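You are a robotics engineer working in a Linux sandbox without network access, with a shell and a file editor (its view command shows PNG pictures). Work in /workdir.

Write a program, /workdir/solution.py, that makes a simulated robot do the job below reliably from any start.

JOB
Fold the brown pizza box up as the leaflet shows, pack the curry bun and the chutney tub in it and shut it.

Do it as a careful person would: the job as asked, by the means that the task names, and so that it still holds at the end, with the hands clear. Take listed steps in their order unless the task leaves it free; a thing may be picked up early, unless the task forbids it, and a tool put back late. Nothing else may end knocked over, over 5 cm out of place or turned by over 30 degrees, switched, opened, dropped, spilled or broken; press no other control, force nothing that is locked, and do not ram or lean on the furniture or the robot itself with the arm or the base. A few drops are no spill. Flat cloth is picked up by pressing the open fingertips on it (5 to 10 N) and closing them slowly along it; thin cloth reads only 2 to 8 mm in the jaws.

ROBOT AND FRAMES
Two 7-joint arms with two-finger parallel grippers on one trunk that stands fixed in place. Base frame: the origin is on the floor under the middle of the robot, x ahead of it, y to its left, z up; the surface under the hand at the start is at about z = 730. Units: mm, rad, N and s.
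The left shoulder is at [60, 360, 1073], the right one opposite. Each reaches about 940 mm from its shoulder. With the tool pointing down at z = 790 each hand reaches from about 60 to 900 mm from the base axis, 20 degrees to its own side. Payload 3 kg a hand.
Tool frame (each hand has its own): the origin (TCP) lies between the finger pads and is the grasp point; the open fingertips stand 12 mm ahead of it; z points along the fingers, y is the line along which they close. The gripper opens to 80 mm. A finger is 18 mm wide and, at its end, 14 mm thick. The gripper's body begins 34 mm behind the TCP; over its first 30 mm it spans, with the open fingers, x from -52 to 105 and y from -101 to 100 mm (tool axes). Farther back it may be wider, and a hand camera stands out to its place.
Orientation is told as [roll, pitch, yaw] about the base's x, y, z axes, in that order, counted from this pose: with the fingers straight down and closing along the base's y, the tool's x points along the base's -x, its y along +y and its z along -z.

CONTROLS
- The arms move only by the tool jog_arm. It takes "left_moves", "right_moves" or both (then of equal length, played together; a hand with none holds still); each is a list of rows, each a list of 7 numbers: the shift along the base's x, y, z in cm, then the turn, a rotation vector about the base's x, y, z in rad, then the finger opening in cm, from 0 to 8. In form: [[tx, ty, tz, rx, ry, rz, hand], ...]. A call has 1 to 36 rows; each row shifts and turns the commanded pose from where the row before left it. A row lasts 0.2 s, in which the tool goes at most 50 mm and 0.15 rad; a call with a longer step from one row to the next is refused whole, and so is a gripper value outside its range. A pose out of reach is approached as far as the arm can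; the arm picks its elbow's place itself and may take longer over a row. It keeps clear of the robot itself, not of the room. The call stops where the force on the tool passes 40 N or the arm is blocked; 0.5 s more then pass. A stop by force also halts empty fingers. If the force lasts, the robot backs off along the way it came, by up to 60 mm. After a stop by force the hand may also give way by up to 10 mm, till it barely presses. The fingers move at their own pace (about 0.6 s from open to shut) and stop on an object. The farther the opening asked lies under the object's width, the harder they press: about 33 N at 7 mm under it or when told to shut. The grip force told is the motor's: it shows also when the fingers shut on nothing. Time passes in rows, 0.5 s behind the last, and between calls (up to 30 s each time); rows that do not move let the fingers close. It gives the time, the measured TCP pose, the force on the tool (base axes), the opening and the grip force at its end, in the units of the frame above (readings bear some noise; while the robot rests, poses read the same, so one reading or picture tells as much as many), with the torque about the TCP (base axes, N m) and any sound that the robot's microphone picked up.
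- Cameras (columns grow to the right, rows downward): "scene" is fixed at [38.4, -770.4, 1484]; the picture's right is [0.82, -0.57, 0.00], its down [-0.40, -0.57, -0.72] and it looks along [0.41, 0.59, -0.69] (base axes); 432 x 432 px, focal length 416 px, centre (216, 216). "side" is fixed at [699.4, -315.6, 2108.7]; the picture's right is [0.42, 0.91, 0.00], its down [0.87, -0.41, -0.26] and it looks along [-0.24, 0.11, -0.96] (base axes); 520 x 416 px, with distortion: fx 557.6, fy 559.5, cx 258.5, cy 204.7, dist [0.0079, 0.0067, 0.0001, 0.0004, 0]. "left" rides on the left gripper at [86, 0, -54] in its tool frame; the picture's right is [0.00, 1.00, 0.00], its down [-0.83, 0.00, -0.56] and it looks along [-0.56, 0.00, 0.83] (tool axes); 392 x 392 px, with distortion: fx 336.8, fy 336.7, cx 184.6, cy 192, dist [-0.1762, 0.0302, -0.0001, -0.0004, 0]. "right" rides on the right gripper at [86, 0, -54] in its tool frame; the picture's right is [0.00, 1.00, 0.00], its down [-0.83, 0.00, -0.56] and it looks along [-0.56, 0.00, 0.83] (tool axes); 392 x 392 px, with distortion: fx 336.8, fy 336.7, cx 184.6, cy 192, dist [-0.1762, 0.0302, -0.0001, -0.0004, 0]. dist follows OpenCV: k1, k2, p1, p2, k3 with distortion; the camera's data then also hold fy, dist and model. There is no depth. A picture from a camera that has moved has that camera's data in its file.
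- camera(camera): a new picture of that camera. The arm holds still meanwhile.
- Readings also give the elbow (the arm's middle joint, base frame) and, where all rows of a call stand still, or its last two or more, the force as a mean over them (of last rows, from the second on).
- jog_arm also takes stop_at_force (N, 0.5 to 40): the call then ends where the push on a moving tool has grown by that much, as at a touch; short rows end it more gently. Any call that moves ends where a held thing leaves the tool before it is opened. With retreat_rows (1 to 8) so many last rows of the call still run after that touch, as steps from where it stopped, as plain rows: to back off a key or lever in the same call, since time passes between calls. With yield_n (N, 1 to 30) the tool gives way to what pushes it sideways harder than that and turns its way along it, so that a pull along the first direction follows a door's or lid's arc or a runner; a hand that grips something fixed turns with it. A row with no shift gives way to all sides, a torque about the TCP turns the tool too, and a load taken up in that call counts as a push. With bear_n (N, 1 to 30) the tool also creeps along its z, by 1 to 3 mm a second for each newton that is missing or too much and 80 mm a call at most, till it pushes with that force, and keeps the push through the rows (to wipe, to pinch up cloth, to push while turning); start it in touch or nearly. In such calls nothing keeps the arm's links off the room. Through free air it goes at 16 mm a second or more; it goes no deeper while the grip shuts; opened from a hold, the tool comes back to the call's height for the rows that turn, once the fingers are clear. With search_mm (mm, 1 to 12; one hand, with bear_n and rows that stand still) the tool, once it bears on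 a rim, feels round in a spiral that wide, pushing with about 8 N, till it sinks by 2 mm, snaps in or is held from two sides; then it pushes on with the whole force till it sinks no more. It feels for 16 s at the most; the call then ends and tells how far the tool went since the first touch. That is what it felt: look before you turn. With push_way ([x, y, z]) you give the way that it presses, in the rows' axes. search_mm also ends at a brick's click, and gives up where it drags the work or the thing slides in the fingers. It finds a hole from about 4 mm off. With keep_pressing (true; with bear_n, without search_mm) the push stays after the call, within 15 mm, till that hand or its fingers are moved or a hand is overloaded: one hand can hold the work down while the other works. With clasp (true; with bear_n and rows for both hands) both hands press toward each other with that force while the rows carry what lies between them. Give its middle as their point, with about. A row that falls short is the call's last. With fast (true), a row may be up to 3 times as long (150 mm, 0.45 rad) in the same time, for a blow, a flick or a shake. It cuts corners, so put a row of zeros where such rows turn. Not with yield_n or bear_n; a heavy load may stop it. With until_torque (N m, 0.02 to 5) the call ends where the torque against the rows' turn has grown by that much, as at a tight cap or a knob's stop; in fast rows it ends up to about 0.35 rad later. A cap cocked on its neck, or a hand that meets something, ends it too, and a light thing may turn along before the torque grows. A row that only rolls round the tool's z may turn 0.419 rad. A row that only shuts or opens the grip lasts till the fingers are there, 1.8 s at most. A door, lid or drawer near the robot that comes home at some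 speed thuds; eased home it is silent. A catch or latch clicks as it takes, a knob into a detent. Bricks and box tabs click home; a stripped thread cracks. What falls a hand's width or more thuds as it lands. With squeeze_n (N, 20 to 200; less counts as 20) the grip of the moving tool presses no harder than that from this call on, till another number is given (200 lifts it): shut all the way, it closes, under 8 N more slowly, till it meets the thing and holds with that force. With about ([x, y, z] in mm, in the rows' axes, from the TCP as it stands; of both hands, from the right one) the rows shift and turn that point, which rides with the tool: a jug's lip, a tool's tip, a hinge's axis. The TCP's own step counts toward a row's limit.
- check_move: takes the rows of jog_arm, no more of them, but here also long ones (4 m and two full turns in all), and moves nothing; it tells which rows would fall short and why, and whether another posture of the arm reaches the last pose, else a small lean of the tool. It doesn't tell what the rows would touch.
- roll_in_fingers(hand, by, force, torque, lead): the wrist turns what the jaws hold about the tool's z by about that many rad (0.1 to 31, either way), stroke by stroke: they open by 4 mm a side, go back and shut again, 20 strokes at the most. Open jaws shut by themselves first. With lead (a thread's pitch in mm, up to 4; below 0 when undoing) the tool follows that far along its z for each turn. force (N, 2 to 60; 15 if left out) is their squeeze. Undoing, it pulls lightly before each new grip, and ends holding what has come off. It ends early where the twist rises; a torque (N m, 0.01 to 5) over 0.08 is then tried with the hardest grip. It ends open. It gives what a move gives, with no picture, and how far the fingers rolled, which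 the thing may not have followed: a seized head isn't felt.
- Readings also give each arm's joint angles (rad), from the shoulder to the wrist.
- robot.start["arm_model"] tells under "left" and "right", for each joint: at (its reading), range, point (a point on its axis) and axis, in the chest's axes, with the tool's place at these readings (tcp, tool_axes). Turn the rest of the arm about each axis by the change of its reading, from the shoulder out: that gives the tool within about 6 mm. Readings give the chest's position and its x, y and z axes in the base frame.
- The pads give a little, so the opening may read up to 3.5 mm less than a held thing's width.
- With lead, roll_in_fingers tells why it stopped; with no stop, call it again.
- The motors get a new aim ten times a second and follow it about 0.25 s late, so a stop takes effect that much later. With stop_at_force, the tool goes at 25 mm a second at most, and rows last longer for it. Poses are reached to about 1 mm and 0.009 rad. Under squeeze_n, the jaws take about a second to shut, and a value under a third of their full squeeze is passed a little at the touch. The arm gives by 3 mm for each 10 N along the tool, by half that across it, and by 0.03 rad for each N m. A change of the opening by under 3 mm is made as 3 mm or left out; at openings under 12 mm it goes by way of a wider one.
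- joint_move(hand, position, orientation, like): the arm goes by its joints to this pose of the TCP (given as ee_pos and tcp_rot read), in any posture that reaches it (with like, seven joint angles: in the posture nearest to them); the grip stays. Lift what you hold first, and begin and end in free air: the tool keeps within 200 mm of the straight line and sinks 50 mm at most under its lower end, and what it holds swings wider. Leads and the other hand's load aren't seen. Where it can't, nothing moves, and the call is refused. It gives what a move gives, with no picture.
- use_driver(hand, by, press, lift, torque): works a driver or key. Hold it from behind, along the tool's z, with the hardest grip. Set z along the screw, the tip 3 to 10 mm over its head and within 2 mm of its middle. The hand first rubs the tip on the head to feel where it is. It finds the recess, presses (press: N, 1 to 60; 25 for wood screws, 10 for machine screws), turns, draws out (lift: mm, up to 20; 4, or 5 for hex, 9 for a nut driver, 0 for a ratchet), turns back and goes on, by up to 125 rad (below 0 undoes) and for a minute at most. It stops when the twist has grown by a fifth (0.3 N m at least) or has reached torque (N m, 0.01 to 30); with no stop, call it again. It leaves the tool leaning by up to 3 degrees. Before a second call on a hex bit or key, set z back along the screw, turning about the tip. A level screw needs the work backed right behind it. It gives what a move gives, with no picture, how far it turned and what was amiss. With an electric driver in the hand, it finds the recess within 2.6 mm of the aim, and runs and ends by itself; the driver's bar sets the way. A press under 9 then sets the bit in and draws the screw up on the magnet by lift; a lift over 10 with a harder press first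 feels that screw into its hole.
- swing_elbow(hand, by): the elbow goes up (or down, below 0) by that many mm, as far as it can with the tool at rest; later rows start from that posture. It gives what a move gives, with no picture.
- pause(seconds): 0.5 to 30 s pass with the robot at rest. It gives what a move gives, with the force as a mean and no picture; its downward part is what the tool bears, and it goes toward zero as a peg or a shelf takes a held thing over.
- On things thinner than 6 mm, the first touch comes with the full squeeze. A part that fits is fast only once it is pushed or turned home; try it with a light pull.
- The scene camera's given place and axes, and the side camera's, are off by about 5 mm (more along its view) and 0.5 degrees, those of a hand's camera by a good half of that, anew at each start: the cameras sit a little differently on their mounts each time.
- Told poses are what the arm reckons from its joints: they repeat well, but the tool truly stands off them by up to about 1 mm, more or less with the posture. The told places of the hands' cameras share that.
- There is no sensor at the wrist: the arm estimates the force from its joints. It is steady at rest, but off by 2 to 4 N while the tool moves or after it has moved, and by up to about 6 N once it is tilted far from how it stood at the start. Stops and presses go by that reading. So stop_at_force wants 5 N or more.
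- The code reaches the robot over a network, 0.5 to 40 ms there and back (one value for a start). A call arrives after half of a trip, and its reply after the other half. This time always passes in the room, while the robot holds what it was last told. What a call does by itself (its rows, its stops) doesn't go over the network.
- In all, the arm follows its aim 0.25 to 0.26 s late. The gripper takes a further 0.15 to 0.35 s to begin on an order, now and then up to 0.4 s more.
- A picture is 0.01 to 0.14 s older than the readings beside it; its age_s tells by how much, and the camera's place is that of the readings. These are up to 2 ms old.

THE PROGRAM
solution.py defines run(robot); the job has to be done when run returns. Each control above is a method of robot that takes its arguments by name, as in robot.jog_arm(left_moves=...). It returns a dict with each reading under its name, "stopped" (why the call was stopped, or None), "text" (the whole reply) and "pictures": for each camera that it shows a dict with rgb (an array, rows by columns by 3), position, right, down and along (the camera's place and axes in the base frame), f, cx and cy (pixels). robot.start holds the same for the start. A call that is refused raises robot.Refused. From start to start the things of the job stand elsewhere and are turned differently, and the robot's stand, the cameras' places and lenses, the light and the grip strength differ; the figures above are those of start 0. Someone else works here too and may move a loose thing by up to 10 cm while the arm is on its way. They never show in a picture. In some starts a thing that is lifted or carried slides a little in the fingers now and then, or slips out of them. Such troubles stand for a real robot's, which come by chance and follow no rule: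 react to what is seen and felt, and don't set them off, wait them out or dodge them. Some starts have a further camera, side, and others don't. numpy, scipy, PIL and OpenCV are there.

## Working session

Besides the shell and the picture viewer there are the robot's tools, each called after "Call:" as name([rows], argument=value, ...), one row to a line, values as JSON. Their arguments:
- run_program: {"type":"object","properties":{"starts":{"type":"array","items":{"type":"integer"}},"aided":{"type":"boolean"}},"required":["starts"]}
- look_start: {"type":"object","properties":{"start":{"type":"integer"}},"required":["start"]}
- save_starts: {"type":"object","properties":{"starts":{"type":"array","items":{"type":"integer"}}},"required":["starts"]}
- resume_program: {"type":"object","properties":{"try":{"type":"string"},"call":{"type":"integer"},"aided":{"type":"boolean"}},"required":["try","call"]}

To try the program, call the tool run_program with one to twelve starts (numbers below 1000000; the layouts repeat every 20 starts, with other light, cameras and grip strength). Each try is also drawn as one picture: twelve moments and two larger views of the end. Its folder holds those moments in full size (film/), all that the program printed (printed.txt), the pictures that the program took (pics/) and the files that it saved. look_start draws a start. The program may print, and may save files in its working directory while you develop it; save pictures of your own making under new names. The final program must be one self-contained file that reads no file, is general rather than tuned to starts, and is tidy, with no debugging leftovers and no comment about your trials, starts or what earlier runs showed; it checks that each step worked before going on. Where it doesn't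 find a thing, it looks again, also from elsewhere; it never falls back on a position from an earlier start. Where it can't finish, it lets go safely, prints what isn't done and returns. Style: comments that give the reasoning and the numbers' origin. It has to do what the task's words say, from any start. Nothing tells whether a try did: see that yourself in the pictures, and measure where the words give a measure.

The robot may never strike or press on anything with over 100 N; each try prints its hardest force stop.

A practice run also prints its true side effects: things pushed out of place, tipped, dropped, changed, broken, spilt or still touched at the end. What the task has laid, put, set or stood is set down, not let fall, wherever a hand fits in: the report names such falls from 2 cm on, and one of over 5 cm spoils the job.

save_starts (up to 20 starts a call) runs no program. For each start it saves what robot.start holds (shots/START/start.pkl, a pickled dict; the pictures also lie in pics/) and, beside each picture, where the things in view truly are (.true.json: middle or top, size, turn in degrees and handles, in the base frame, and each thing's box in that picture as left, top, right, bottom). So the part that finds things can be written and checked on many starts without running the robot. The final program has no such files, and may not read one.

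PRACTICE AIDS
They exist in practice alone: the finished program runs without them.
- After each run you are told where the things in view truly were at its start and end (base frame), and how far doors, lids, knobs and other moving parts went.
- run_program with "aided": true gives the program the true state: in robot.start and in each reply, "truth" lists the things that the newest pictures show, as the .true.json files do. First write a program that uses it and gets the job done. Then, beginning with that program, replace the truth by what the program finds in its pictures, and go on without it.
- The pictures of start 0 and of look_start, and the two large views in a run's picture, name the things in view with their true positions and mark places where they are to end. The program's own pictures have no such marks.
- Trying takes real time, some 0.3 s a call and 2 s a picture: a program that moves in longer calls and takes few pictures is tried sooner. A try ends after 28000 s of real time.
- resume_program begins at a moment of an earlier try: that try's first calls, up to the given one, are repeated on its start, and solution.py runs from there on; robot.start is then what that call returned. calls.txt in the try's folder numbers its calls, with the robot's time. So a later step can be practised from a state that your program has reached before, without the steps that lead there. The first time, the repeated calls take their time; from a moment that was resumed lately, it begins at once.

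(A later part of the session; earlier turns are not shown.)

Call:
run_program(starts=[83,84,74,95,61,65,49,70,71,52,57,79], aided=true)

```text
start 83: the program ran to its end; ended at 859 s after 447 calls; force stops 0; side effects: none; picture: runs/096_start83/film.png
truly, at the start (base frame, mm): brown pizza box middle [376.0, -83.0, 731.0], turned 171.0 degrees; curry bun middle [407.0, 176.0, 757.0], turned 140.0 degrees; brown pizza box inside top [376.0, -85.0, 733.0], turned 171.0 degrees; chutney tub middle [478.0, 260.0, 757.0], turned 140.0 degrees; pizza box leaflet middle [676.0, -199.0, 863.0], turned -96.0 degrees; brown pizza box left back ear middle [465.0, -211.0, 731.0], turned to 0.0 degrees (shut 90.0, open 0.0); brown pizza box left side middle [483.0, -100.0, 731.0], turned to -0.0 degrees (shut 90.0, open 0.0); brown pizza box left lid wing middle [438.0, -320.0, 731.0], turned to 0.0 degrees (shut 90.0, open 0.0); serving board middle [433.0, 206.0, 736.0], turned 140.0 degrees; brown pizza box back wall middle [358.0, -195.0, 731.0], turned to 0.0 degrees (shut 90.0, open 0.0); brown pizza box left front ear middle [501.0, 14.0, 732.0], turned to -0.0 degrees (shut 90.0, open 0.0); brown pizza box lid middle [341.0, -301.0, 731.0], turned to 0.0 degrees (shut 90.0, open 0.0); brown pizza box front wall middle [394.0, 29.0, 732.0], turned to -0.0 degrees (shut 90.0, open 0.0); brown pizza box inner wall middle [401.0, 78.0, 731.0], turned to 0.0 degrees (shut 90.0, open 0.0); brown pizza box wall top middle [398.0, 54.0, 731.0], turned to -0.0 degrees (shut 90.0, open 0.0); brown pizza box right back ear middle [252.0, -177.0, 731.0], turned to 0.0 degrees (shut 90.0, open 0.0)
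truly, at the end (base frame, mm): brown pizza box middle [399.0, -73.0, 731.0], turned -180.0 degrees; curry bun middle [374.0, -80.0, 748.0], turned 179.0 degrees; brown pizza box inside top [399.0, -75.0, 733.0], turned -180.0 degrees; chutney tub middle [440.0, -79.0, 747.0], turned 141.0 degrees; brown pizza box wall top middle [398.0, 15.0, 775.0], turned to 80.7 degrees (shut 90.0, open 0.0); brown pizza box front wall middle [398.0, 18.0, 753.0], turned to 89.4 degrees (shut 90.0, open 0.0); brown pizza box lid flap middle [398.0, 7.0, 758.0], turned to 87.4 degrees (shut 90.0, open 0.0); brown pizza box inner wall middle [398.0, 11.0, 754.0], turned to 98.2 degrees (shut 90.0, open 0.0); brown pizza box back wall middle [400.0, -166.0, 753.0], turned to 87.6 degrees (shut 90.0, open 0.0); brown pizza box right front ear middle [338.0, 15.0, 753.0], turned to 89.5 degrees (shut 90.0, open 0.0); brown pizza box left front ear middle [458.0, 16.0, 753.0], turned to 89.5 degrees (shut 90.0, open 0.0); brown pizza box right back ear middle [337.0, -162.0, 753.0], turned to 90.3 degrees (shut 90.0, open 0.0); brown pizza box left back ear middle [462.0, -161.0, 753.0], turned to 90.4 degrees (shut 90.0, open 0.0); brown pizza box lid middle [399.0, -80.0, 775.0], turned to 92.1 degrees (shut 90.0, open 0.0); serving board middle [436.0, 206.0, 736.0], turned 141.0 degrees; brown pizza box right lid wing middle [318.0, -78.0, 758.0], turned to 95.1 degrees (shut 90.0, open 0.0)
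truly, parts that move: brown pizza box left back ear turns from 90 (shut) to 0 (open) degrees: 0 at the start, 0 to 160.9 on the way, 90.4 at the end; brown pizza box left side turns from 90 (shut) to 0 (open) degrees: -0 at the start, -0 to 118.6 on the way, 89 at the end; brown pizza box left lid wing turns from 90 (shut) to 0 (open) degrees: 0 at the start, 0 to 162.5 on the way, 90 at the end; brown pizza box back wall turns from 90 (shut) to 0 (open) degrees: 0 at the start, -0.4 to 90.8 on the way, 87.6 at the end; brown pizza box left front ear turns from 90 (shut) to 0 (open) degrees: -0 at the start, -0 to 125.5 on the way, 89.5 at the end; brown pizza box lid turns from 90 (shut) to 0 (open) degrees: 0 at the start, -1 to 92.1 on the way, 92.1 at the end; brown pizza box front wall turns from 90 (shut) to 0 (open) degrees: -0 at the start, -0.1 to 98.4 on the way, 89.4 at the end; brown pizza box inner wall turns from 90 (shut) to 0 (open) degrees: 0 at the start, -2 to 108.1 on the way, 98.2 at the end
The box is folded, packed and shut.

start 84: the program ran to its end; ended at 807 s after 411 calls; force stops 0; side effects: none; picture: runs/096_start84/film.png
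truly, at the start (base frame, mm): brown pizza box middle [441.0, -192.0, 731.0], turned 177.0 degrees; curry bun middle [603.0, 105.0, 757.0], turned 141.0 degrees; brown pizza box inside top [441.0, -194.0, 733.0], turned 177.0 degrees; chutney tub middle [672.0, 191.0, 756.0], turned 141.0 degrees; brown pizza box left back ear middle [543.0, -310.0, 731.0], turned to 0.0 degrees (shut 90.0, open 0.0); brown pizza box back wall middle [435.0, -305.0, 731.0], turned to -0.0 degrees (shut 90.0, open 0.0); brown pizza box left lid wing middle [528.0, -421.0, 731.0], turned to 0.0 degrees (shut 90.0, open 0.0); brown pizza box lid middle [430.0, -413.0, 731.0], turned to 0.0 degrees (shut 90.0, open 0.0); brown pizza box left side middle [549.0, -198.0, 731.0], turned to 0.0 degrees (shut 90.0, open 0.0); brown pizza box right back ear middle [327.0, -299.0, 731.0], turned to 0.0 degrees (shut 90.0, open 0.0); brown pizza box right lid wing middle [331.0, -411.0, 731.0], turned to 0.0 degrees (shut 90.0, open 0.0); pizza box leaflet middle [787.0, -308.0, 863.0], turned -98.0 degrees; serving board middle [628.0, 136.0, 736.0], turned 141.0 degrees; brown pizza box lid flap middle [424.0, -517.0, 731.0], turned to 0.0 degrees (shut 90.0, open 0.0); brown pizza box right side middle [333.0, -187.0, 731.0], turned to -0.0 degrees (shut 90.0, open 0.0); brown pizza box left front ear middle [554.0, -82.0, 731.0], turned to -0.0 degrees (shut 90.0, open 0.0)
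truly, at the end (base frame, mm): brown pizza box middle [434.0, -87.0, 731.0], turned -179.0 degrees; curry bun middle [410.0, -92.0, 748.0], turned -179.0 degrees; brown pizza box inside top [434.0, -89.0, 733.0], turned -179.0 degrees; chutney tub middle [475.0, -92.0, 747.0], turned 143.0 degrees; brown pizza box wall top middle [432.0, 1.0, 775.0], turned to 80.1 degrees (shut 90.0, open 0.0); brown pizza box lid flap middle [433.0, -7.0, 760.0], turned to 88.1 degrees (shut 90.0, open 0.0); brown pizza box front wall middle [432.0, 5.0, 753.0], turned to 89.4 degrees (shut 90.0, open 0.0); brown pizza box inner wall middle [433.0, -2.0, 755.0], turned to 98.8 degrees (shut 90.0, open 0.0); brown pizza box back wall middle [435.0, -180.0, 753.0], turned to 87.7 degrees (shut 90.0, open 0.0); brown pizza box right front ear middle [373.0, 0.0, 754.0], turned to 89.5 degrees (shut 90.0, open 0.0); brown pizza box left front ear middle [492.0, 2.0, 754.0], turned to 89.5 degrees (shut 90.0, open 0.0); brown pizza box right back ear middle [373.0, -176.0, 753.0], turned to 91.5 degrees (shut 90.0, open 0.0); brown pizza box left back ear middle [498.0, -174.0, 753.0], turned to 91.7 degrees (shut 90.0, open 0.0); brown pizza box lid middle [434.0, -94.0, 776.0], turned to 91.3 degrees (shut 90.0, open 0.0); brown pizza box right lid wing middle [354.0, -92.0, 759.0], turned to 95.7 degrees (shut 90.0, open 0.0); brown pizza box left lid wing middle [516.0, -89.0, 759.0], turned to 90.3 degrees (shut 90.0, open 0.0)
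truly, parts that move: brown pizza box left back ear turns from 90 (shut) to 0 (open) degrees: 0 at the start, 0 to 160.7 on the way, 91.7 at the end; brown pizza box back wall turns from 90 (shut) to 0 (open) degrees: -0 at the start, -0.4 to 90.8 on the way, 87.7 at the end; brown pizza box left lid wing turns from 90 (shut) to 0 (open) degrees: 0 at the start, 0 to 158.5 on the way, 90.3 at the end; brown pizza box lid turns from 90 (shut) to 0 (open) degrees: 0 at the start, -1 to 91.3 on the way, 91.3 at the end; brown pizza box left side turns from 90 (shut) to 0 (open) degrees: 0 at the start, 0 to 119.2 on the way, 88.9 at the end; brown pizza box right back ear turns from 90 (shut) to 0 (open) degrees: 0 at the start, 0 to 161.2 on the way, 91.5 at the end; brown pizza box right lid wing turns from 90 (shut) to 0 (open) degrees: 0 at the start, 0 to 159.8 on the way, 95.7 at the end; brown pizza box lid flap turns from 90 (shut) to 0 (open) degrees: 0 at the start, 0 to 140.3 on the way, 88.1 at the end
Could not lock the inner wall: stopped in row 1 (left hand): the held thing left the tool; the commanded pose is now the measured one
The box is folded, packed and shut.

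start 74: the program ran to its end; ended at 773 s after 391 calls; force stops 0; side effects: none; picture: runs/096_start74/film.png
truly, at the start (base frame, mm): brown pizza box middle [469.0, -190.0, 732.0], turned -165.0 degrees; curry bun middle [456.0, 122.0, 757.0], turned 44.0 degrees; brown pizza box inside top [469.0, -191.0, 733.0], turned -165.0 degrees; chutney tub middle [532.0, 42.0, 757.0], turned 44.0 degrees; brown pizza box back wall middle [499.0, -299.0, 732.0], turned to 0.0 degrees (shut 90.0, open 0.0); brown pizza box right back ear middle [394.0, -327.0, 732.0], turned to 0.0 degrees (shut 90.0, open 0.0); brown pizza box lid middle [527.0, -403.0, 732.0], turned to 0.0 degrees (shut 90.0, open 0.0); brown pizza box left back ear middle [602.0, -270.0, 731.0], turned to 0.0 degrees (shut 90.0, open 0.0); brown pizza box right lid wing middle [433.0, -432.0, 732.0], turned to 0.0 degrees (shut 90.0, open 0.0); brown pizza box right side middle [364.0, -218.0, 732.0], turned to -0.0 degrees (shut 90.0, open 0.0); brown pizza box left lid wing middle [623.0, -380.0, 731.0], turned to 0.0 degrees (shut 90.0, open 0.0); brown pizza box left side middle [573.0, -161.0, 732.0], turned to 0.0 degrees (shut 90.0, open 0.0); serving board middle [484.0, 93.0, 736.0], turned 44.0 degrees; pizza box leaflet middle [748.0, -197.0, 863.0], turned -91.0 degrees; brown pizza box lid flap middle [554.0, -503.0, 732.0], turned to 0.0 degrees (shut 90.0, open 0.0); brown pizza box front wall middle [439.0, -80.0, 732.0], turned to -0.0 degrees (shut 90.0, open 0.0)
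truly, at the end (base frame, mm): brown pizza box middle [388.0, -125.0, 731.0], turned 180.0 degrees; curry bun middle [364.0, -128.0, 748.0], turned 0.0 degrees; brown pizza box inside top [388.0, -127.0, 733.0], turned 180.0 degrees; chutney tub middle [426.0, -132.0, 747.0], turned 45.0 degrees; brown pizza box wall top middle [388.0, -37.0, 775.0], turned to 79.8 degrees (shut 90.0, open 0.0); brown pizza box front wall middle [388.0, -33.0, 753.0], turned to 89.4 degrees (shut 90.0, open 0.0); brown pizza box inner wall middle [388.0, -40.0, 755.0], turned to 99.1 degrees (shut 90.0, open 0.0); brown pizza box lid flap middle [388.0, -45.0, 756.0], turned to 86.7 degrees (shut 90.0, open 0.0); brown pizza box back wall middle [387.0, -218.0, 753.0], turned to 87.5 degrees (shut 90.0, open 0.0); brown pizza box left front ear middle [448.0, -37.0, 753.0], turned to 89.5 degrees (shut 90.0, open 0.0); brown pizza box right front ear middle [328.0, -36.0, 753.0], turned to 89.5 degrees (shut 90.0, open 0.0); brown pizza box left back ear middle [450.0, -213.0, 753.0], turned to 90.5 degrees (shut 90.0, open 0.0); brown pizza box right back ear middle [325.0, -213.0, 753.0], turned to 90.0 degrees (shut 90.0, open 0.0); brown pizza box lid middle [388.0, -132.0, 774.0], turned to 92.9 degrees (shut 90.0, open 0.0); serving board middle [488.0, 94.0, 736.0], turned 46.0 degrees; brown pizza box right lid wing middle [308.0, -129.0, 757.0], turned to 98.1 degrees (shut 90.0, open 0.0)
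truly, parts that move: brown pizza box back wall turns from 90 (shut) to 0 (open) degrees: 0 at the start, -0.4 to 90.9 on the way, 87.5 at the end; brown pizza box right back ear turns from 90 (shut) to 0 (open) degrees: 0 at the start, 0 to 164.4 on the way, 90 at the end; brown pizza box lid turns from 90 (shut) to 0 (open) degrees: 0 at the start, -1.1 to 92.9 on the way, 92.9 at the end; brown pizza box left back ear turns from 90 (shut) to 0 (open) degrees: 0 at the start, 0 to 163 on the way, 90.5 at the end; brown pizza box right lid wing turns from 90 (shut) to 0 (open) degrees: 0 at the start, 0 to 163.7 on the way, 98.1 at the end; brown pizza box right side turns from 90 (shut) to 0 (open) degrees: -0 at the start, -0 to 118 on the way, 89.1 at the end; brown pizza box left lid wing turns from 90 (shut) to 0 (open) degrees: 0 at the start, 0 to 155.9 on the way, 89.9 at the end; brown pizza box left side turns from 90 (shut) to 0 (open) degrees: 0 at the start, 0 to 117.2 on the way, 89.1 at the end
The box is folded, packed and shut.

start 95: the program ran to its end; ended at 798 s after 416 calls; force stops 0; side effects: none; picture: runs/096_start95/film.png
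truly, at the start (base frame, mm): brown pizza box middle [417.0, -200.0, 731.0], turned -174.0 degrees; curry bun middle [332.0, 136.0, 757.0], turned 101.0 degrees; brown pizza box inside top [417.0, -202.0, 733.0], turned -174.0 degrees; chutney tub middle [440.0, 156.0, 756.0], turned 101.0 degrees; pizza box leaflet middle [673.0, -322.0, 863.0], turned -95.0 degrees; brown pizza box left side middle [525.0, -189.0, 731.0], turned to 0.0 degrees (shut 90.0, open 0.0); brown pizza box left back ear middle [536.0, -301.0, 731.0], turned to 0.0 degrees (shut 90.0, open 0.0); brown pizza box back wall middle [429.0, -313.0, 731.0], turned to -0.0 degrees (shut 90.0, open 0.0); brown pizza box left front ear middle [512.0, -74.0, 731.0], turned to -0.0 degrees (shut 90.0, open 0.0); brown pizza box left lid wing middle [539.0, -413.0, 731.0], turned to 0.0 degrees (shut 90.0, open 0.0); brown pizza box front wall middle [405.0, -88.0, 731.0], turned to -0.0 degrees (shut 90.0, open 0.0); brown pizza box wall top middle [403.0, -63.0, 731.0], turned to -0.0 degrees (shut 90.0, open 0.0); brown pizza box lid middle [440.0, -421.0, 731.0], turned to 0.0 degrees (shut 90.0, open 0.0); serving board middle [372.0, 144.0, 736.0], turned 101.0 degrees; brown pizza box right side middle [310.0, -212.0, 731.0], turned to 0.0 degrees (shut 90.0, open 0.0); brown pizza box right back ear middle [322.0, -324.0, 731.0], turned to 0.0 degrees (shut 90.0, open 0.0)
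truly, at the end (base frame, mm): brown pizza box middle [413.0, -68.0, 731.0], turned -179.0 degrees; curry bun middle [390.0, -74.0, 748.0], turned 1.0 degrees; brown pizza box inside top [413.0, -70.0, 733.0], turned -179.0 degrees; chutney tub middle [456.0, -72.0, 747.0], turned 102.0 degrees; brown pizza box wall top middle [412.0, 20.0, 775.0], turned to 79.7 degrees (shut 90.0, open 0.0); brown pizza box front wall middle [412.0, 24.0, 753.0], turned to 89.4 degrees (shut 90.0, open 0.0); brown pizza box lid flap middle [412.0, 12.0, 757.0], turned to 87.7 degrees (shut 90.0, open 0.0); brown pizza box inner wall middle [412.0, 17.0, 755.0], turned to 99.2 degrees (shut 90.0, open 0.0); brown pizza box back wall middle [415.0, -160.0, 753.0], turned to 88.0 degrees (shut 90.0, open 0.0); brown pizza box right front ear middle [352.0, 19.0, 753.0], turned to 89.5 degrees (shut 90.0, open 0.0); brown pizza box left front ear middle [472.0, 21.0, 753.0], turned to 89.5 degrees (shut 90.0, open 0.0); serving board middle [372.0, 144.0, 736.0], turned 101.0 degrees; brown pizza box right back ear middle [352.0, -156.0, 753.0], turned to 93.4 degrees (shut 90.0, open 0.0); brown pizza box left back ear middle [477.0, -154.0, 753.0], turned to 93.1 degrees (shut 90.0, open 0.0); brown pizza box lid middle [414.0, -75.0, 774.0], turned to 92.0 degrees (shut 90.0, open 0.0); brown pizza box right lid wing middle [334.0, -73.0, 758.0], turned to 99.2 degrees (shut 90.0, open 0.0)
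truly, parts that move: brown pizza box left side turns from 90 (shut) to 0 (open) degrees: 0 at the start, 0 to 116.9 on the way, 89 at the end; brown pizza box left back ear turns from 90 (shut) to 0 (open) degrees: 0 at the start, 0 to 162.8 on the way, 93.1 at the end; brown pizza box back wall turns from 90 (shut) to 0 (open) degrees: -0 at the start, -0.3 to 90.9 on the way, 88 at the end; brown pizza box left front ear turns from 90 (shut) to 0 (open) degrees: -0 at the start, -0 to 123.9 on the way, 89.5 at the end; brown pizza box left lid wing turns from 90 (shut) to 0 (open) degrees: 0 at the start, 0 to 159.6 on the way, 90 at the end; brown pizza box front wall turns from 90 (shut) to 0 (open) degrees: -0 at the start, -0.1 to 97.7 on the way, 89.4 at the end; brown pizza box wall top turns from 90 (shut) to 0 (open) degrees: -0 at the start, -0.7 to 97.7 on the way, 79.7 at the end; brown pizza box lid turns from 90 (shut) to 0 (open) degrees: 0 at the start, -0.9 to 92 on the way, 92 at the end
The box is folded, packed and shut.

start 61: the program ran to its end; ended at 783 s after 408 calls; force stops 1, the hardest at 40 N; side effects: curry bun broken; picture: runs/096_start61/film.png
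truly, at the start (base frame, mm): brown pizza box middle [466.0, -11.0, 731.0], turned 147.0 degrees; curry bun middle [594.0, 299.0, 757.0], turned -68.0 degrees; brown pizza box inside top [465.0, -12.0, 733.0], turned 147.0 degrees; chutney tub middle [492.0, 258.0, 756.0], turned -68.0 degrees; brown pizza box left side middle [557.0, -70.0, 731.0], turned to 0.0 degrees (shut 90.0, open 0.0); brown pizza box left back ear middle [496.0, -164.0, 731.0], turned to 0.0 degrees (shut 90.0, open 0.0); pizza box leaflet middle [742.0, -170.0, 863.0], turned -90.0 degrees; brown pizza box left front ear middle [619.0, 27.0, 731.0], turned to -0.0 degrees (shut 90.0, open 0.0); brown pizza box back wall middle [405.0, -106.0, 731.0], turned to -0.0 degrees (shut 90.0, open 0.0); brown pizza box front wall middle [528.0, 84.0, 731.0], turned to -0.0 degrees (shut 90.0, open 0.0); brown pizza box wall top middle [541.0, 105.0, 731.0], turned to -0.0 degrees (shut 90.0, open 0.0); brown pizza box inner wall middle [554.0, 126.0, 731.0], turned to 0.0 degrees (shut 90.0, open 0.0); brown pizza box left lid wing middle [427.0, -253.0, 731.0], turned to 0.0 degrees (shut 90.0, open 0.0); brown pizza box right side middle [375.0, 48.0, 731.0], turned to 0.0 degrees (shut 90.0, open 0.0); brown pizza box lid middle [346.0, -197.0, 731.0], turned to -0.0 degrees (shut 90.0, open 0.0); brown pizza box right back ear middle [314.0, -47.0, 731.0], turned to 0.0 degrees (shut 90.0, open 0.0)
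truly, at the end (base frame, mm): brown pizza box middle [445.0, -34.0, 731.0], turned -179.0 degrees; curry bun middle [424.0, -38.0, 748.0], turned -179.0 degrees; brown pizza box inside top [445.0, -35.0, 733.0], turned -179.0 degrees; chutney tub middle [486.0, -36.0, 747.0], turned -67.0 degrees; brown pizza box wall top middle [443.0, 55.0, 775.0], turned to 81.7 degrees (shut 90.0, open 0.0); brown pizza box front wall middle [443.0, 58.0, 753.0], turned to 89.4 degrees (shut 90.0, open 0.0); brown pizza box inner wall middle [443.0, 51.0, 754.0], turned to 97.2 degrees (shut 90.0, open 0.0); brown pizza box lid flap middle [443.0, 47.0, 756.0], turned to 86.9 degrees (shut 90.0, open 0.0); brown pizza box back wall middle [448.0, -126.0, 753.0], turned to 87.8 degrees (shut 90.0, open 0.0); brown pizza box left front ear middle [503.0, 56.0, 753.0], turned to 89.5 degrees (shut 90.0, open 0.0); brown pizza box right front ear middle [383.0, 53.0, 753.0], turned to 89.5 degrees (shut 90.0, open 0.0); brown pizza box left back ear middle [510.0, -120.0, 753.0], turned to 90.5 degrees (shut 90.0, open 0.0); brown pizza box right back ear middle [385.0, -123.0, 753.0], turned to 90.5 degrees (shut 90.0, open 0.0); brown pizza box lid middle [445.0, -40.0, 774.0], turned to 92.7 degrees (shut 90.0, open 0.0); brown pizza box left lid wing middle [527.0, -35.0, 757.0], turned to 90.0 degrees (shut 90.0, open 0.0); brown pizza box right lid wing middle [365.0, -40.0, 757.0], turned to 96.5 degrees (shut 90.0, open 0.0)
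truly, parts that move: brown pizza box left side turns from 90 (shut) to 0 (open) degrees: 0 at the start, 0 to 115.3 on the way, 89.1 at the end; brown pizza box left back ear turns from 90 (shut) to 0 (open) degrees: 0 at the start, 0 to 162.7 on the way, 90.5 at the end; brown pizza box left front ear turns from 90 (shut) to 0 (open) degrees: -0 at the start, -0 to 126.2 on the way, 89.5 at the end; brown pizza box back wall turns from 90 (shut) to 0 (open) degrees: -0 at the start, -0.3 to 90.9 on the way, 87.8 at the end; brown pizza box front wall turns from 90 (shut) to 0 (open) degrees: -0 at the start, -0.1 to 97.1 on the way, 89.4 at the end; brown pizza box wall top turns from 90 (shut) to 0 (open) degrees: -0 at the start, -0 to 97.6 on the way, 81.7 at the end; brown pizza box inner wall turns from 90 (shut) to 0 (open) degrees: 0 at the start, -1.2 to 108.6 on the way, 97.2 at the end; brown pizza box left lid wing turns from 90 (shut) to 0 (open) degrees: 0 at the start, 0 to 156.6 on the way, 90 at the end
Could not raise back wall and lid: stopped in row 1 (left hand): the force on the tool passed its limit at 40 N (the readings are from after the stop); the commanded pose is now the measured one
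The box is folded, packed and shut.

start 65: the program ran to its end; ended at 760 s after 392 calls; force stops 0; side effects: none; picture: runs/096_start65/film.png
truly, at the start (base frame, mm): brown pizza box middle [444.0, -151.0, 732.0], turned 162.0 degrees; curry bun middle [394.0, 92.0, 757.0], turned 144.0 degrees; brown pizza box inside top [444.0, -153.0, 733.0], turned 162.0 degrees; chutney tub middle [460.0, 181.0, 757.0], turned 144.0 degrees; pizza box leaflet middle [707.0, -299.0, 863.0], turned -89.0 degrees; brown pizza box left back ear middle [512.0, -292.0, 732.0], turned to 0.0 degrees (shut 90.0, open 0.0); brown pizza box left lid wing middle [468.0, -395.0, 732.0], turned to 0.0 degrees (shut 90.0, open 0.0); brown pizza box left side middle [547.0, -185.0, 732.0], turned to -0.0 degrees (shut 90.0, open 0.0); serving board middle [418.0, 124.0, 736.0], turned 144.0 degrees; brown pizza box back wall middle [409.0, -259.0, 732.0], turned to 0.0 degrees (shut 90.0, open 0.0); brown pizza box lid middle [376.0, -362.0, 732.0], turned to 0.0 degrees (shut 90.0, open 0.0); brown pizza box inner wall middle [494.0, 3.0, 731.0], turned to -0.0 degrees (shut 90.0, open 0.0); brown pizza box lid flap middle [344.0, -460.0, 732.0], turned to 0.0 degrees (shut 90.0, open 0.0); brown pizza box wall top middle [487.0, -20.0, 732.0], turned to -0.0 degrees (shut 90.0, open 0.0); teal t-shirt middle [472.0, 490.0, 752.0], its own corners (two of the hem, then the upper outer ends) [[421.0, 467.0, 733.0], [476.0, 496.0, 732.0], [504.0, 428.0, 731.0], [428.0, 605.0, 731.0]], the middle of its top edge [517.0, 525.0, 732.0], 22% lying open; brown pizza box left front ear middle [582.0, -75.0, 732.0], turned to -0.0 degrees (shut 90.0, open 0.0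)
truly, at the end (base frame, mm): brown pizza box middle [379.0, -128.0, 731.0], turned -179.0 degrees; curry bun middle [355.0, -132.0, 748.0], turned -180.0 degrees; brown pizza box inside top [379.0, -130.0, 733.0], turned -179.0 degrees; chutney tub middle [421.0, -132.0, 747.0], turned 147.0 degrees; brown pizza box wall top middle [377.0, -40.0, 775.0], turned to 80.3 degrees (shut 90.0, open 0.0); brown pizza box front wall middle [377.0, -37.0, 753.0], turned to 89.4 degrees (shut 90.0, open 0.0); brown pizza box lid flap middle [377.0, -48.0, 758.0], turned to 87.5 degrees (shut 90.0, open 0.0); brown pizza box inner wall middle [377.0, -44.0, 754.0], turned to 98.7 degrees (shut 90.0, open 0.0); brown pizza box back wall middle [381.0, -221.0, 753.0], turned to 87.7 degrees (shut 90.0, open 0.0); brown pizza box right front ear middle [318.0, -41.0, 753.0], turned to 89.5 degrees (shut 90.0, open 0.0); brown pizza box left front ear middle [437.0, -39.0, 753.0], turned to 89.5 degrees (shut 90.0, open 0.0); brown pizza box right back ear middle [318.0, -217.0, 753.0], turned to 90.9 degrees (shut 90.0, open 0.0); brown pizza box left back ear middle [443.0, -215.0, 753.0], turned to 91.0 degrees (shut 90.0, open 0.0); brown pizza box lid middle [379.0, -135.0, 775.0], turned to 92.1 degrees (shut 90.0, open 0.0); serving board middle [423.0, 124.0, 736.0], turned 146.0 degrees; brown pizza box right lid wing middle [299.0, -134.0, 758.0], turned to 97.9 degrees (shut 90.0, open 0.0)
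truly, parts that move: brown pizza box left back ear turns from 90 (shut) to 0 (open) degrees: 0 at the start, 0 to 163.3 on the way, 91 at the end; brown pizza box left lid wing turns from 90 (shut) to 0 (open) degrees: 0 at the start, 0 to 162.4 on the way, 90.2 at the end; brown pizza box left side turns from 90 (shut) to 0 (open) degrees: -0 at the start, -0 to 117.9 on the way, 89 at the end; brown pizza box back wall turns from 90 (shut) to 0 (open) degrees: 0 at the start, -0.4 to 90.8 on the way, 87.7 at the end; brown pizza box lid turns from 90 (shut) to 0 (open) degrees: 0 at the start, -0.7 to 92.1 on the way, 92.1 at the end; brown pizza box inner wall turns from 90 (shut) to 0 (open) degrees: -0 at the start, -0.1 to 108.3 on the way, 98.7 at the end; brown pizza box lid flap turns from 90 (shut) to 0 (open) degrees: 0 at the start, 0 to 140.6 on the way, 87.5 at the end; brown pizza box wall top turns from 90 (shut) to 0 (open) degrees: -0 at the start, -0 to 97.8 on the way, 80.3 at the end
The box is folded, packed and shut.

start 49: the program ran to its end; ended at 765 s after 390 calls; force stops 0; side effects: none; picture: runs/096_start49/film.png
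truly, at the start (base frame, mm): brown pizza box middle [463.0, -157.0, 731.0], turned 177.0 degrees; curry bun middle [523.0, 164.0, 757.0], turned -74.0 degrees; brown pizza box inside top [463.0, -158.0, 733.0], turned 177.0 degrees; chutney tub middle [418.0, 134.0, 756.0], turned -74.0 degrees; serving board middle [485.0, 153.0, 736.0], turned -74.0 degrees; brown pizza box back wall middle [457.0, -270.0, 731.0], turned to -0.0 degrees (shut 90.0, open 0.0); brown pizza box left back ear middle [565.0, -275.0, 731.0], turned to 0.0 degrees (shut 90.0, open 0.0); brown pizza box left lid wing middle [550.0, -386.0, 731.0], turned to 0.0 degrees (shut 90.0, open 0.0); brown pizza box lid middle [452.0, -378.0, 731.0], turned to 0.0 degrees (shut 90.0, open 0.0); pizza box leaflet middle [732.0, -244.0, 863.0], turned -98.0 degrees; brown pizza box right lid wing middle [353.0, -375.0, 731.0], turned to 0.0 degrees (shut 90.0, open 0.0); brown pizza box right back ear middle [350.0, -264.0, 731.0], turned to 0.0 degrees (shut 90.0, open 0.0); brown pizza box lid flap middle [446.0, -481.0, 731.0], turned to 0.0 degrees (shut 90.0, open 0.0); brown pizza box left side middle [571.0, -162.0, 731.0], turned to 0.0 degrees (shut 90.0, open 0.0); brown pizza box inner wall middle [472.0, 6.0, 731.0], turned to 0.0 degrees (shut 90.0, open 0.0); brown pizza box wall top middle [470.0, -19.0, 731.0], turned to 0.0 degrees (shut 90.0, open 0.0)
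truly, at the end (base frame, mm): brown pizza box middle [438.0, -72.0, 731.0], turned -180.0 degrees; brown pizza box inside top [438.0, -74.0, 733.0], turned -180.0 degrees; chutney tub middle [479.0, -77.0, 747.0], turned -74.0 degrees; brown pizza box wall top middle [438.0, 16.0, 775.0], turned to 79.6 degrees (shut 90.0, open 0.0); brown pizza box front wall middle [438.0, 19.0, 753.0], turned to 89.4 degrees (shut 90.0, open 0.0); brown pizza box lid flap middle [438.0, 8.0, 760.0], turned to 87.9 degrees (shut 90.0, open 0.0); brown pizza box inner wall middle [438.0, 12.0, 755.0], turned to 99.3 degrees (shut 90.0, open 0.0); brown pizza box back wall middle [439.0, -165.0, 753.0], turned to 87.6 degrees (shut 90.0, open 0.0); brown pizza box right front ear middle [378.0, 15.0, 753.0], turned to 89.5 degrees (shut 90.0, open 0.0); brown pizza box left front ear middle [497.0, 16.0, 753.0], turned to 89.5 degrees (shut 90.0, open 0.0); serving board middle [485.0, 153.0, 736.0], turned -74.0 degrees; brown pizza box left back ear middle [502.0, -160.0, 753.0], turned to 90.6 degrees (shut 90.0, open 0.0); brown pizza box right back ear middle [377.0, -161.0, 753.0], turned to 89.9 degrees (shut 90.0, open 0.0); brown pizza box lid middle [438.0, -79.0, 776.0], turned to 91.5 degrees (shut 90.0, open 0.0); brown pizza box right lid wing middle [359.0, -77.0, 759.0], turned to 97.4 degrees (shut 90.0, open 0.0); brown pizza box left lid wing middle [520.0, -75.0, 759.0], turned to 90.1 degrees (shut 90.0, open 0.0)
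truly, parts that move: brown pizza box back wall turns from 90 (shut) to 0 (open) degrees: -0 at the start, -0.4 to 90.9 on the way, 87.6 at the end; brown pizza box left back ear turns from 90 (shut) to 0 (open) degrees: 0 at the start, 0 to 160.4 on the way, 90.6 at the end; brown pizza box left lid wing turns from 90 (shut) to 0 (open) degrees: 0 at the start, 0 to 164.9 on the way, 90.1 at the end; brown pizza box lid turns from 90 (shut) to 0 (open) degrees: 0 at the start, -1 to 91.5 on the way, 91.5 at the end; brown pizza box right lid wing turns from 90 (shut) to 0 (open) degrees: 0 at the start, 0 to 162.7 on the way, 97.4 at the end; brown pizza box right back ear turns from 90 (shut) to 0 (open) degrees: 0 at the start, 0 to 166.2 on the way, 89.9 at the end; brown pizza box lid flap turns from 90 (shut) to 0 (open) degrees: 0 at the start, 0 to 142.9 on the way, 87.9 at the end; brown pizza box left side turns from 90 (shut) to 0 (open) degrees: 0 at the start, 0 to 120 on the way, 88.9 at the end
The box is folded, packed and shut.

start 70: the program ran to its end; ended at 765 s after 386 calls; force stops 0; side effects: none; picture: runs/096_start70/film.png
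truly, at the start (base frame, mm): brown pizza box middle [353.0, -227.0, 731.0], turned -177.0 degrees; curry bun middle [443.0, 68.0, 757.0], turned -122.0 degrees; brown pizza box inside top [353.0, -229.0, 733.0], turned -177.0 degrees; chutney tub middle [349.0, 126.0, 756.0], turned -122.0 degrees; pizza box leaflet middle [675.0, -271.0, 863.0], turned -92.0 degrees; brown pizza box left back ear middle [467.0, -333.0, 731.0], turned to 0.0 degrees (shut 90.0, open 0.0); serving board middle [409.0, 89.0, 736.0], turned -122.0 degrees; brown pizza box left lid wing middle [464.0, -445.0, 731.0], turned to 0.0 degrees (shut 90.0, open 0.0); brown pizza box left side middle [461.0, -221.0, 731.0], turned to 0.0 degrees (shut 90.0, open 0.0); brown pizza box left front ear middle [454.0, -106.0, 731.0], turned to -0.0 degrees (shut 90.0, open 0.0); brown pizza box back wall middle [359.0, -340.0, 731.0], turned to -0.0 degrees (shut 90.0, open 0.0); brown pizza box lid middle [365.0, -448.0, 731.0], turned to 0.0 degrees (shut 90.0, open 0.0); brown pizza box inner wall middle [344.0, -65.0, 731.0], turned to 0.0 degrees (shut 90.0, open 0.0); brown pizza box wall top middle [345.0, -89.0, 731.0], turned to 0.0 degrees (shut 90.0, open 0.0); brown pizza box front wall middle [346.0, -114.0, 731.0], turned to -0.0 degrees (shut 90.0, open 0.0); brown pizza box lid flap middle [371.0, -551.0, 731.0], turned to 0.0 degrees (shut 90.0, open 0.0)
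truly, at the end (base frame, mm): brown pizza box middle [380.0, -130.0, 731.0], turned -179.0 degrees; curry bun middle [357.0, -133.0, 748.0], turned -179.0 degrees; brown pizza box inside top [380.0, -132.0, 733.0], turned -179.0 degrees; chutney tub middle [417.0, -137.0, 747.0], turned -121.0 degrees; brown pizza box wall top middle [379.0, -42.0, 775.0], turned to 79.7 degrees (shut 90.0, open 0.0); brown pizza box front wall middle [378.0, -38.0, 753.0], turned to 89.4 degrees (shut 90.0, open 0.0); brown pizza box inner wall middle [379.0, -45.0, 755.0], turned to 99.2 degrees (shut 90.0, open 0.0); brown pizza box lid flap middle [379.0, -50.0, 756.0], turned to 87.2 degrees (shut 90.0, open 0.0); brown pizza box back wall middle [381.0, -223.0, 753.0], turned to 87.8 degrees (shut 90.0, open 0.0); brown pizza box left front ear middle [438.0, -41.0, 753.0], turned to 89.5 degrees (shut 90.0, open 0.0); brown pizza box right front ear middle [319.0, -43.0, 753.0], turned to 89.5 degrees (shut 90.0, open 0.0); serving board middle [409.0, 89.0, 736.0], turned -122.0 degrees; brown pizza box left back ear middle [443.0, -217.0, 753.0], turned to 90.6 degrees (shut 90.0, open 0.0); brown pizza box right back ear middle [318.0, -219.0, 753.0], turned to 90.4 degrees (shut 90.0, open 0.0); brown pizza box lid middle [380.0, -137.0, 774.0], turned to 92.5 degrees (shut 90.0, open 0.0); brown pizza box left lid wing middle [462.0, -133.0, 757.0], turned to 90.1 degrees (shut 90.0, open 0.0)
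truly, parts that move: brown pizza box left back ear turns from 90 (shut) to 0 (open) degrees: 0 at the start, 0 to 161.6 on the way, 90.6 at the end; brown pizza box left lid wing turns from 90 (shut) to 0 (open) degrees: 0 at the start, 0 to 157 on the way, 90.1 at the end; brown pizza box left side turns from 90 (shut) to 0 (open) degrees: 0 at the start, 0 to 117.6 on the way, 89.1 at the end; brown pizza box left front ear turns from 90 (shut) to 0 (open) degrees: -0 at the start, -0 to 128.4 on the way, 89.5 at the end; brown pizza box back wall turns from 90 (shut) to 0 (open) degrees: -0 at the start, -0.3 to 90.8 on the way, 87.8 at the end; brown pizza box lid turns from 90 (shut) to 0 (open) degrees: 0 at the start, -1.1 to 92.5 on the way, 92.5 at the end; brown pizza box inner wall turns from 90 (shut) to 0 (open) degrees: 0 at the start, -0.1 to 108.1 on the way, 99.2 at the end; brown pizza box wall top turns from 90 (shut) to 0 (open) degrees: 0 at the start, 0 to 97.7 on the way, 79.7 at the end
The box is folded, packed and shut.

start 71: the program ran to its end; ended at 794 s after 405 calls; force stops 0; side effects: none; picture: runs/096_start71/film.png
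truly, at the start (base frame, mm): brown pizza box middle [431.0, -168.0, 731.0], turned -168.0 degrees; curry bun middle [510.0, 194.0, 757.0], turned -77.0 degrees; brown pizza box inside top [431.0, -170.0, 733.0], turned -168.0 degrees; chutney tub middle [403.0, 170.0, 756.0], turned -77.0 degrees; pizza box leaflet middle [684.0, -182.0, 863.0], turned -84.0 degrees; brown pizza box left back ear middle [560.0, -255.0, 731.0], turned to 0.0 degrees (shut 90.0, open 0.0); brown pizza box left lid wing middle [574.0, -366.0, 731.0], turned to 0.0 degrees (shut 90.0, open 0.0); brown pizza box back wall middle [455.0, -279.0, 731.0], turned to -0.0 degrees (shut 90.0, open 0.0); brown pizza box lid middle [477.0, -384.0, 731.0], turned to 0.0 degrees (shut 90.0, open 0.0); serving board middle [471.0, 185.0, 736.0], turned -77.0 degrees; brown pizza box left side middle [537.0, -145.0, 731.0], turned to 0.0 degrees (shut 90.0, open 0.0); brown pizza box right lid wing middle [382.0, -408.0, 731.0], turned to 0.0 degrees (shut 90.0, open 0.0); brown pizza box lid flap middle [499.0, -486.0, 731.0], turned to 0.0 degrees (shut 90.0, open 0.0); brown pizza box right back ear middle [349.0, -301.0, 731.0], turned to 0.0 degrees (shut 90.0, open 0.0); brown pizza box right side middle [325.0, -191.0, 731.0], turned to 0.0 degrees (shut 90.0, open 0.0); brown pizza box left front ear middle [512.0, -33.0, 731.0], turned to -0.0 degrees (shut 90.0, open 0.0)
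truly, at the end (base frame, mm): brown pizza box middle [411.0, -76.0, 731.0], turned -179.0 degrees; curry bun middle [389.0, -85.0, 748.0], turned -179.0 degrees; brown pizza box inside top [411.0, -77.0, 733.0], turned -179.0 degrees; chutney tub middle [454.0, -80.0, 747.0], turned -78.0 degrees; brown pizza box wall top middle [410.0, 13.0, 775.0], turned to 79.4 degrees (shut 90.0, open 0.0); brown pizza box front wall middle [410.0, 16.0, 753.0], turned to 89.4 degrees (shut 90.0, open 0.0); brown pizza box lid flap middle [410.0, 5.0, 758.0], turned to 87.7 degrees (shut 90.0, open 0.0); brown pizza box inner wall middle [410.0, 9.0, 755.0], turned to 99.4 degrees (shut 90.0, open 0.0); brown pizza box back wall middle [413.0, -168.0, 753.0], turned to 87.8 degrees (shut 90.0, open 0.0); brown pizza box right front ear middle [350.0, 12.0, 753.0], turned to 89.5 degrees (shut 90.0, open 0.0); brown pizza box left front ear middle [470.0, 14.0, 753.0], turned to 89.5 degrees (shut 90.0, open 0.0); brown pizza box right back ear middle [350.0, -164.0, 753.0], turned to 91.0 degrees (shut 90.0, open 0.0); brown pizza box left back ear middle [475.0, -162.0, 753.0], turned to 91.4 degrees (shut 90.0, open 0.0); brown pizza box lid middle [411.0, -82.0, 775.0], turned to 91.9 degrees (shut 90.0, open 0.0); serving board middle [471.0, 185.0, 736.0], turned -77.0 degrees; brown pizza box right lid wing middle [331.0, -80.0, 758.0], turned to 96.8 degrees (shut 90.0, open 0.0)
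truly, parts that move: brown pizza box left back ear turns from 90 (shut) to 0 (open) degrees: 0 at the start, 0 to 163.6 on the way, 91.4 at the end; brown pizza box left lid wing turns from 90 (shut) to 0 (open) degrees: 0 at the start, 0 to 157.6 on the way, 90 at the end; brown pizza box back wall turns from 90 (shut) to 0 (open) degrees: -0 at the start, -0.5 to 90.9 on the way, 87.8 at the end; brown pizza box lid turns from 90 (shut) to 0 (open) degrees: 0 at the start, -0.8 to 91.9 on the way, 91.9 at the end; brown pizza box left side turns from 90 (shut) to 0 (open) degrees: 0 at the start, 0 to 117.6 on the way, 89 at the end; brown pizza box right lid wing turns from 90 (shut) to 0 (open) degrees: 0 at the start, 0 to 161.5 on the way, 96.8 at the end; brown pizza box lid flap turns from 90 (shut) to 0 (open) degrees: 0 at the start, -0.1 to 143.2 on the way, 87.7 at the end; brown pizza box right back ear turns from 90 (shut) to 0 (open) degrees: 0 at the start, 0 to 165 on the way, 91 at the end
The box is folded, packed and shut.

start 52: the program ran to its end; ended at 759 s after 388 calls; force stops 0; side effects: none; picture: runs/096_start52/film.png
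truly, at the start (base frame, mm): brown pizza box middle [425.0, -134.0, 731.0], turned 177.0 degrees; curry bun middle [390.0, 137.0, 757.0], turned 112.0 degrees; brown pizza box inside top [425.0, -135.0, 733.0], turned 177.0 degrees; chutney tub middle [492.0, 179.0, 756.0], turned 112.0 degrees; serving board middle [427.0, 152.0, 736.0], turned 112.0 degrees; brown pizza box left back ear middle [528.0, -251.0, 731.0], turned to 0.0 degrees (shut 90.0, open 0.0); brown pizza box back wall middle [420.0, -247.0, 731.0], turned to -0.0 degrees (shut 90.0, open 0.0); brown pizza box left side middle [533.0, -139.0, 731.0], turned to 0.0 degrees (shut 90.0, open 0.0); pizza box leaflet middle [728.0, -242.0, 863.0], turned -90.0 degrees; brown pizza box left lid wing middle [513.0, -362.0, 731.0], turned to 0.0 degrees (shut 90.0, open 0.0); brown pizza box lid middle [415.0, -355.0, 731.0], turned to 0.0 degrees (shut 90.0, open 0.0); brown pizza box right back ear middle [312.0, -241.0, 731.0], turned to 0.0 degrees (shut 90.0, open 0.0); brown pizza box inner wall middle [433.0, 29.0, 731.0], turned to 0.0 degrees (shut 90.0, open 0.0); brown pizza box right side middle [317.0, -129.0, 731.0], turned to 0.0 degrees (shut 90.0, open 0.0); brown pizza box right lid wing middle [316.0, -353.0, 731.0], turned to 0.0 degrees (shut 90.0, open 0.0); brown pizza box wall top middle [432.0, 4.0, 731.0], turned to 0.0 degrees (shut 90.0, open 0.0)
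truly, at the end (base frame, mm): brown pizza box middle [441.0, -80.0, 731.0], turned -179.0 degrees; curry bun middle [418.0, -85.0, 748.0], turned 1.0 degrees; brown pizza box inside top [441.0, -82.0, 733.0], turned -179.0 degrees; chutney tub middle [484.0, -85.0, 747.0], turned 113.0 degrees; brown pizza box wall top middle [440.0, 8.0, 775.0], turned to 79.5 degrees (shut 90.0, open 0.0); brown pizza box front wall middle [440.0, 11.0, 753.0], turned to 89.4 degrees (shut 90.0, open 0.0); brown pizza box inner wall middle [440.0, 4.0, 755.0], turned to 99.4 degrees (shut 90.0, open 0.0); brown pizza box lid flap middle [440.0, 0.0, 756.0], turned to 87.3 degrees (shut 90.0, open 0.0); brown pizza box back wall middle [442.0, -173.0, 753.0], turned to 87.9 degrees (shut 90.0, open 0.0); brown pizza box right front ear middle [381.0, 7.0, 753.0], turned to 89.5 degrees (shut 90.0, open 0.0); brown pizza box left front ear middle [500.0, 9.0, 753.0], turned to 89.5 degrees (shut 90.0, open 0.0); serving board middle [427.0, 152.0, 736.0], turned 112.0 degrees; brown pizza box right back ear middle [380.0, -169.0, 753.0], turned to 90.6 degrees (shut 90.0, open 0.0); brown pizza box left back ear middle [505.0, -168.0, 753.0], turned to 90.9 degrees (shut 90.0, open 0.0); brown pizza box lid middle [441.0, -87.0, 774.0], turned to 92.4 degrees (shut 90.0, open 0.0); brown pizza box right lid wing middle [362.0, -85.0, 758.0], turned to 97.6 degrees (shut 90.0, open 0.0)
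truly, parts that move: brown pizza box left back ear turns from 90 (shut) to 0 (open) degrees: 0 at the start, 0 to 162.5 on the way, 90.9 at the end; brown pizza box back wall turns from 90 (shut) to 0 (open) degrees: -0 at the start, -0.3 to 90.8 on the way, 87.9 at the end; brown pizza box left side turns from 90 (shut) to 0 (open) degrees: 0 at the start, 0 to 117.2 on the way, 89.1 at the end; brown pizza box left lid wing turns from 90 (shut) to 0 (open) degrees: 0 at the start, 0 to 158.5 on the way, 90.2 at the end; brown pizza box lid turns from 90 (shut) to 0 (open) degrees: 0 at the start, -1 to 92.4 on the way, 92.4 at the end; brown pizza box right back ear turns from 90 (shut) to 0 (open) degrees: 0 at the start, 0 to 164.2 on the way, 90.6 at the end; brown pizza box inner wall turns from 90 (shut) to 0 (open) degrees: 0 at the start, -1.6 to 108.6 on the way, 99.4 at the end; brown pizza box right side turns from 90 (shut) to 0 (open) degrees: 0 at the start, 0 to 118.8 on the way, 89.1 at the end
The box is folded, packed and shut.

start 57: the program ran to its end; ended at 816 s after 425 calls; force stops 0; side effects: none; picture: runs/096_start57/film.png
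truly, at the start (base frame, mm): brown pizza box middle [453.0, -222.0, 731.0], turned -169.0 degrees; curry bun middle [526.0, 108.0, 757.0], turned 145.0 degrees; brown pizza box inside top [453.0, -223.0, 733.0], turned -169.0 degrees; chutney tub middle [590.0, 198.0, 756.0], turned 145.0 degrees; serving board middle [549.0, 141.0, 736.0], turned 145.0 degrees; pizza box leaflet middle [752.0, -274.0, 863.0], turned -82.0 degrees; brown pizza box left back ear middle [580.0, -312.0, 731.0], turned to 0.0 degrees (shut 90.0, open 0.0); brown pizza box left side middle [559.0, -202.0, 731.0], turned to 0.0 degrees (shut 90.0, open 0.0); brown pizza box back wall middle [474.0, -333.0, 731.0], turned to -0.0 degrees (shut 90.0, open 0.0); brown pizza box left lid wing middle [592.0, -424.0, 731.0], turned to 0.0 degrees (shut 90.0, open 0.0); brown pizza box left front ear middle [537.0, -88.0, 731.0], turned to -0.0 degrees (shut 90.0, open 0.0); brown pizza box lid middle [494.0, -439.0, 731.0], turned to 0.0 degrees (shut 90.0, open 0.0); brown pizza box front wall middle [432.0, -111.0, 731.0], turned to -0.0 degrees (shut 90.0, open 0.0); brown pizza box right back ear middle [368.0, -353.0, 731.0], turned to 0.0 degrees (shut 90.0, open 0.0); brown pizza box right side middle [347.0, -242.0, 731.0], turned to 0.0 degrees (shut 90.0, open 0.0); brown pizza box wall top middle [427.0, -86.0, 731.0], turned to -0.0 degrees (shut 90.0, open 0.0)
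truly, at the end (base frame, mm): brown pizza box middle [433.0, -93.0, 731.0], turned -179.0 degrees; curry bun middle [409.0, -99.0, 748.0], turned -180.0 degrees; brown pizza box inside top [433.0, -95.0, 733.0], turned -179.0 degrees; chutney tub middle [474.0, -97.0, 747.0], turned 146.0 degrees; brown pizza box wall top middle [432.0, -5.0, 775.0], turned to 79.6 degrees (shut 90.0, open 0.0); brown pizza box front wall middle [431.0, -1.0, 753.0], turned to 89.4 degrees (shut 90.0, open 0.0); brown pizza box inner wall middle [432.0, -8.0, 755.0], turned to 99.3 degrees (shut 90.0, open 0.0); brown pizza box lid flap middle [432.0, -12.0, 755.0], turned to 87.4 degrees (shut 90.0, open 0.0); brown pizza box back wall middle [434.0, -185.0, 753.0], turned to 88.2 degrees (shut 90.0, open 0.0); brown pizza box right front ear middle [372.0, -6.0, 753.0], turned to 89.5 degrees (shut 90.0, open 0.0); brown pizza box left front ear middle [491.0, -4.0, 753.0], turned to 89.5 degrees (shut 90.0, open 0.0); brown pizza box right back ear middle [372.0, -182.0, 753.0], turned to 90.9 degrees (shut 90.0, open 0.0); brown pizza box left back ear middle [497.0, -180.0, 753.0], turned to 91.8 degrees (shut 90.0, open 0.0); brown pizza box lid middle [433.0, -99.0, 773.0], turned to 92.5 degrees (shut 90.0, open 0.0); brown pizza box right lid wing middle [353.0, -98.0, 757.0], turned to 98.0 degrees (shut 90.0, open 0.0); brown pizza box left lid wing middle [515.0, -95.0, 757.0], turned to 90.4 degrees (shut 90.0, open 0.0)
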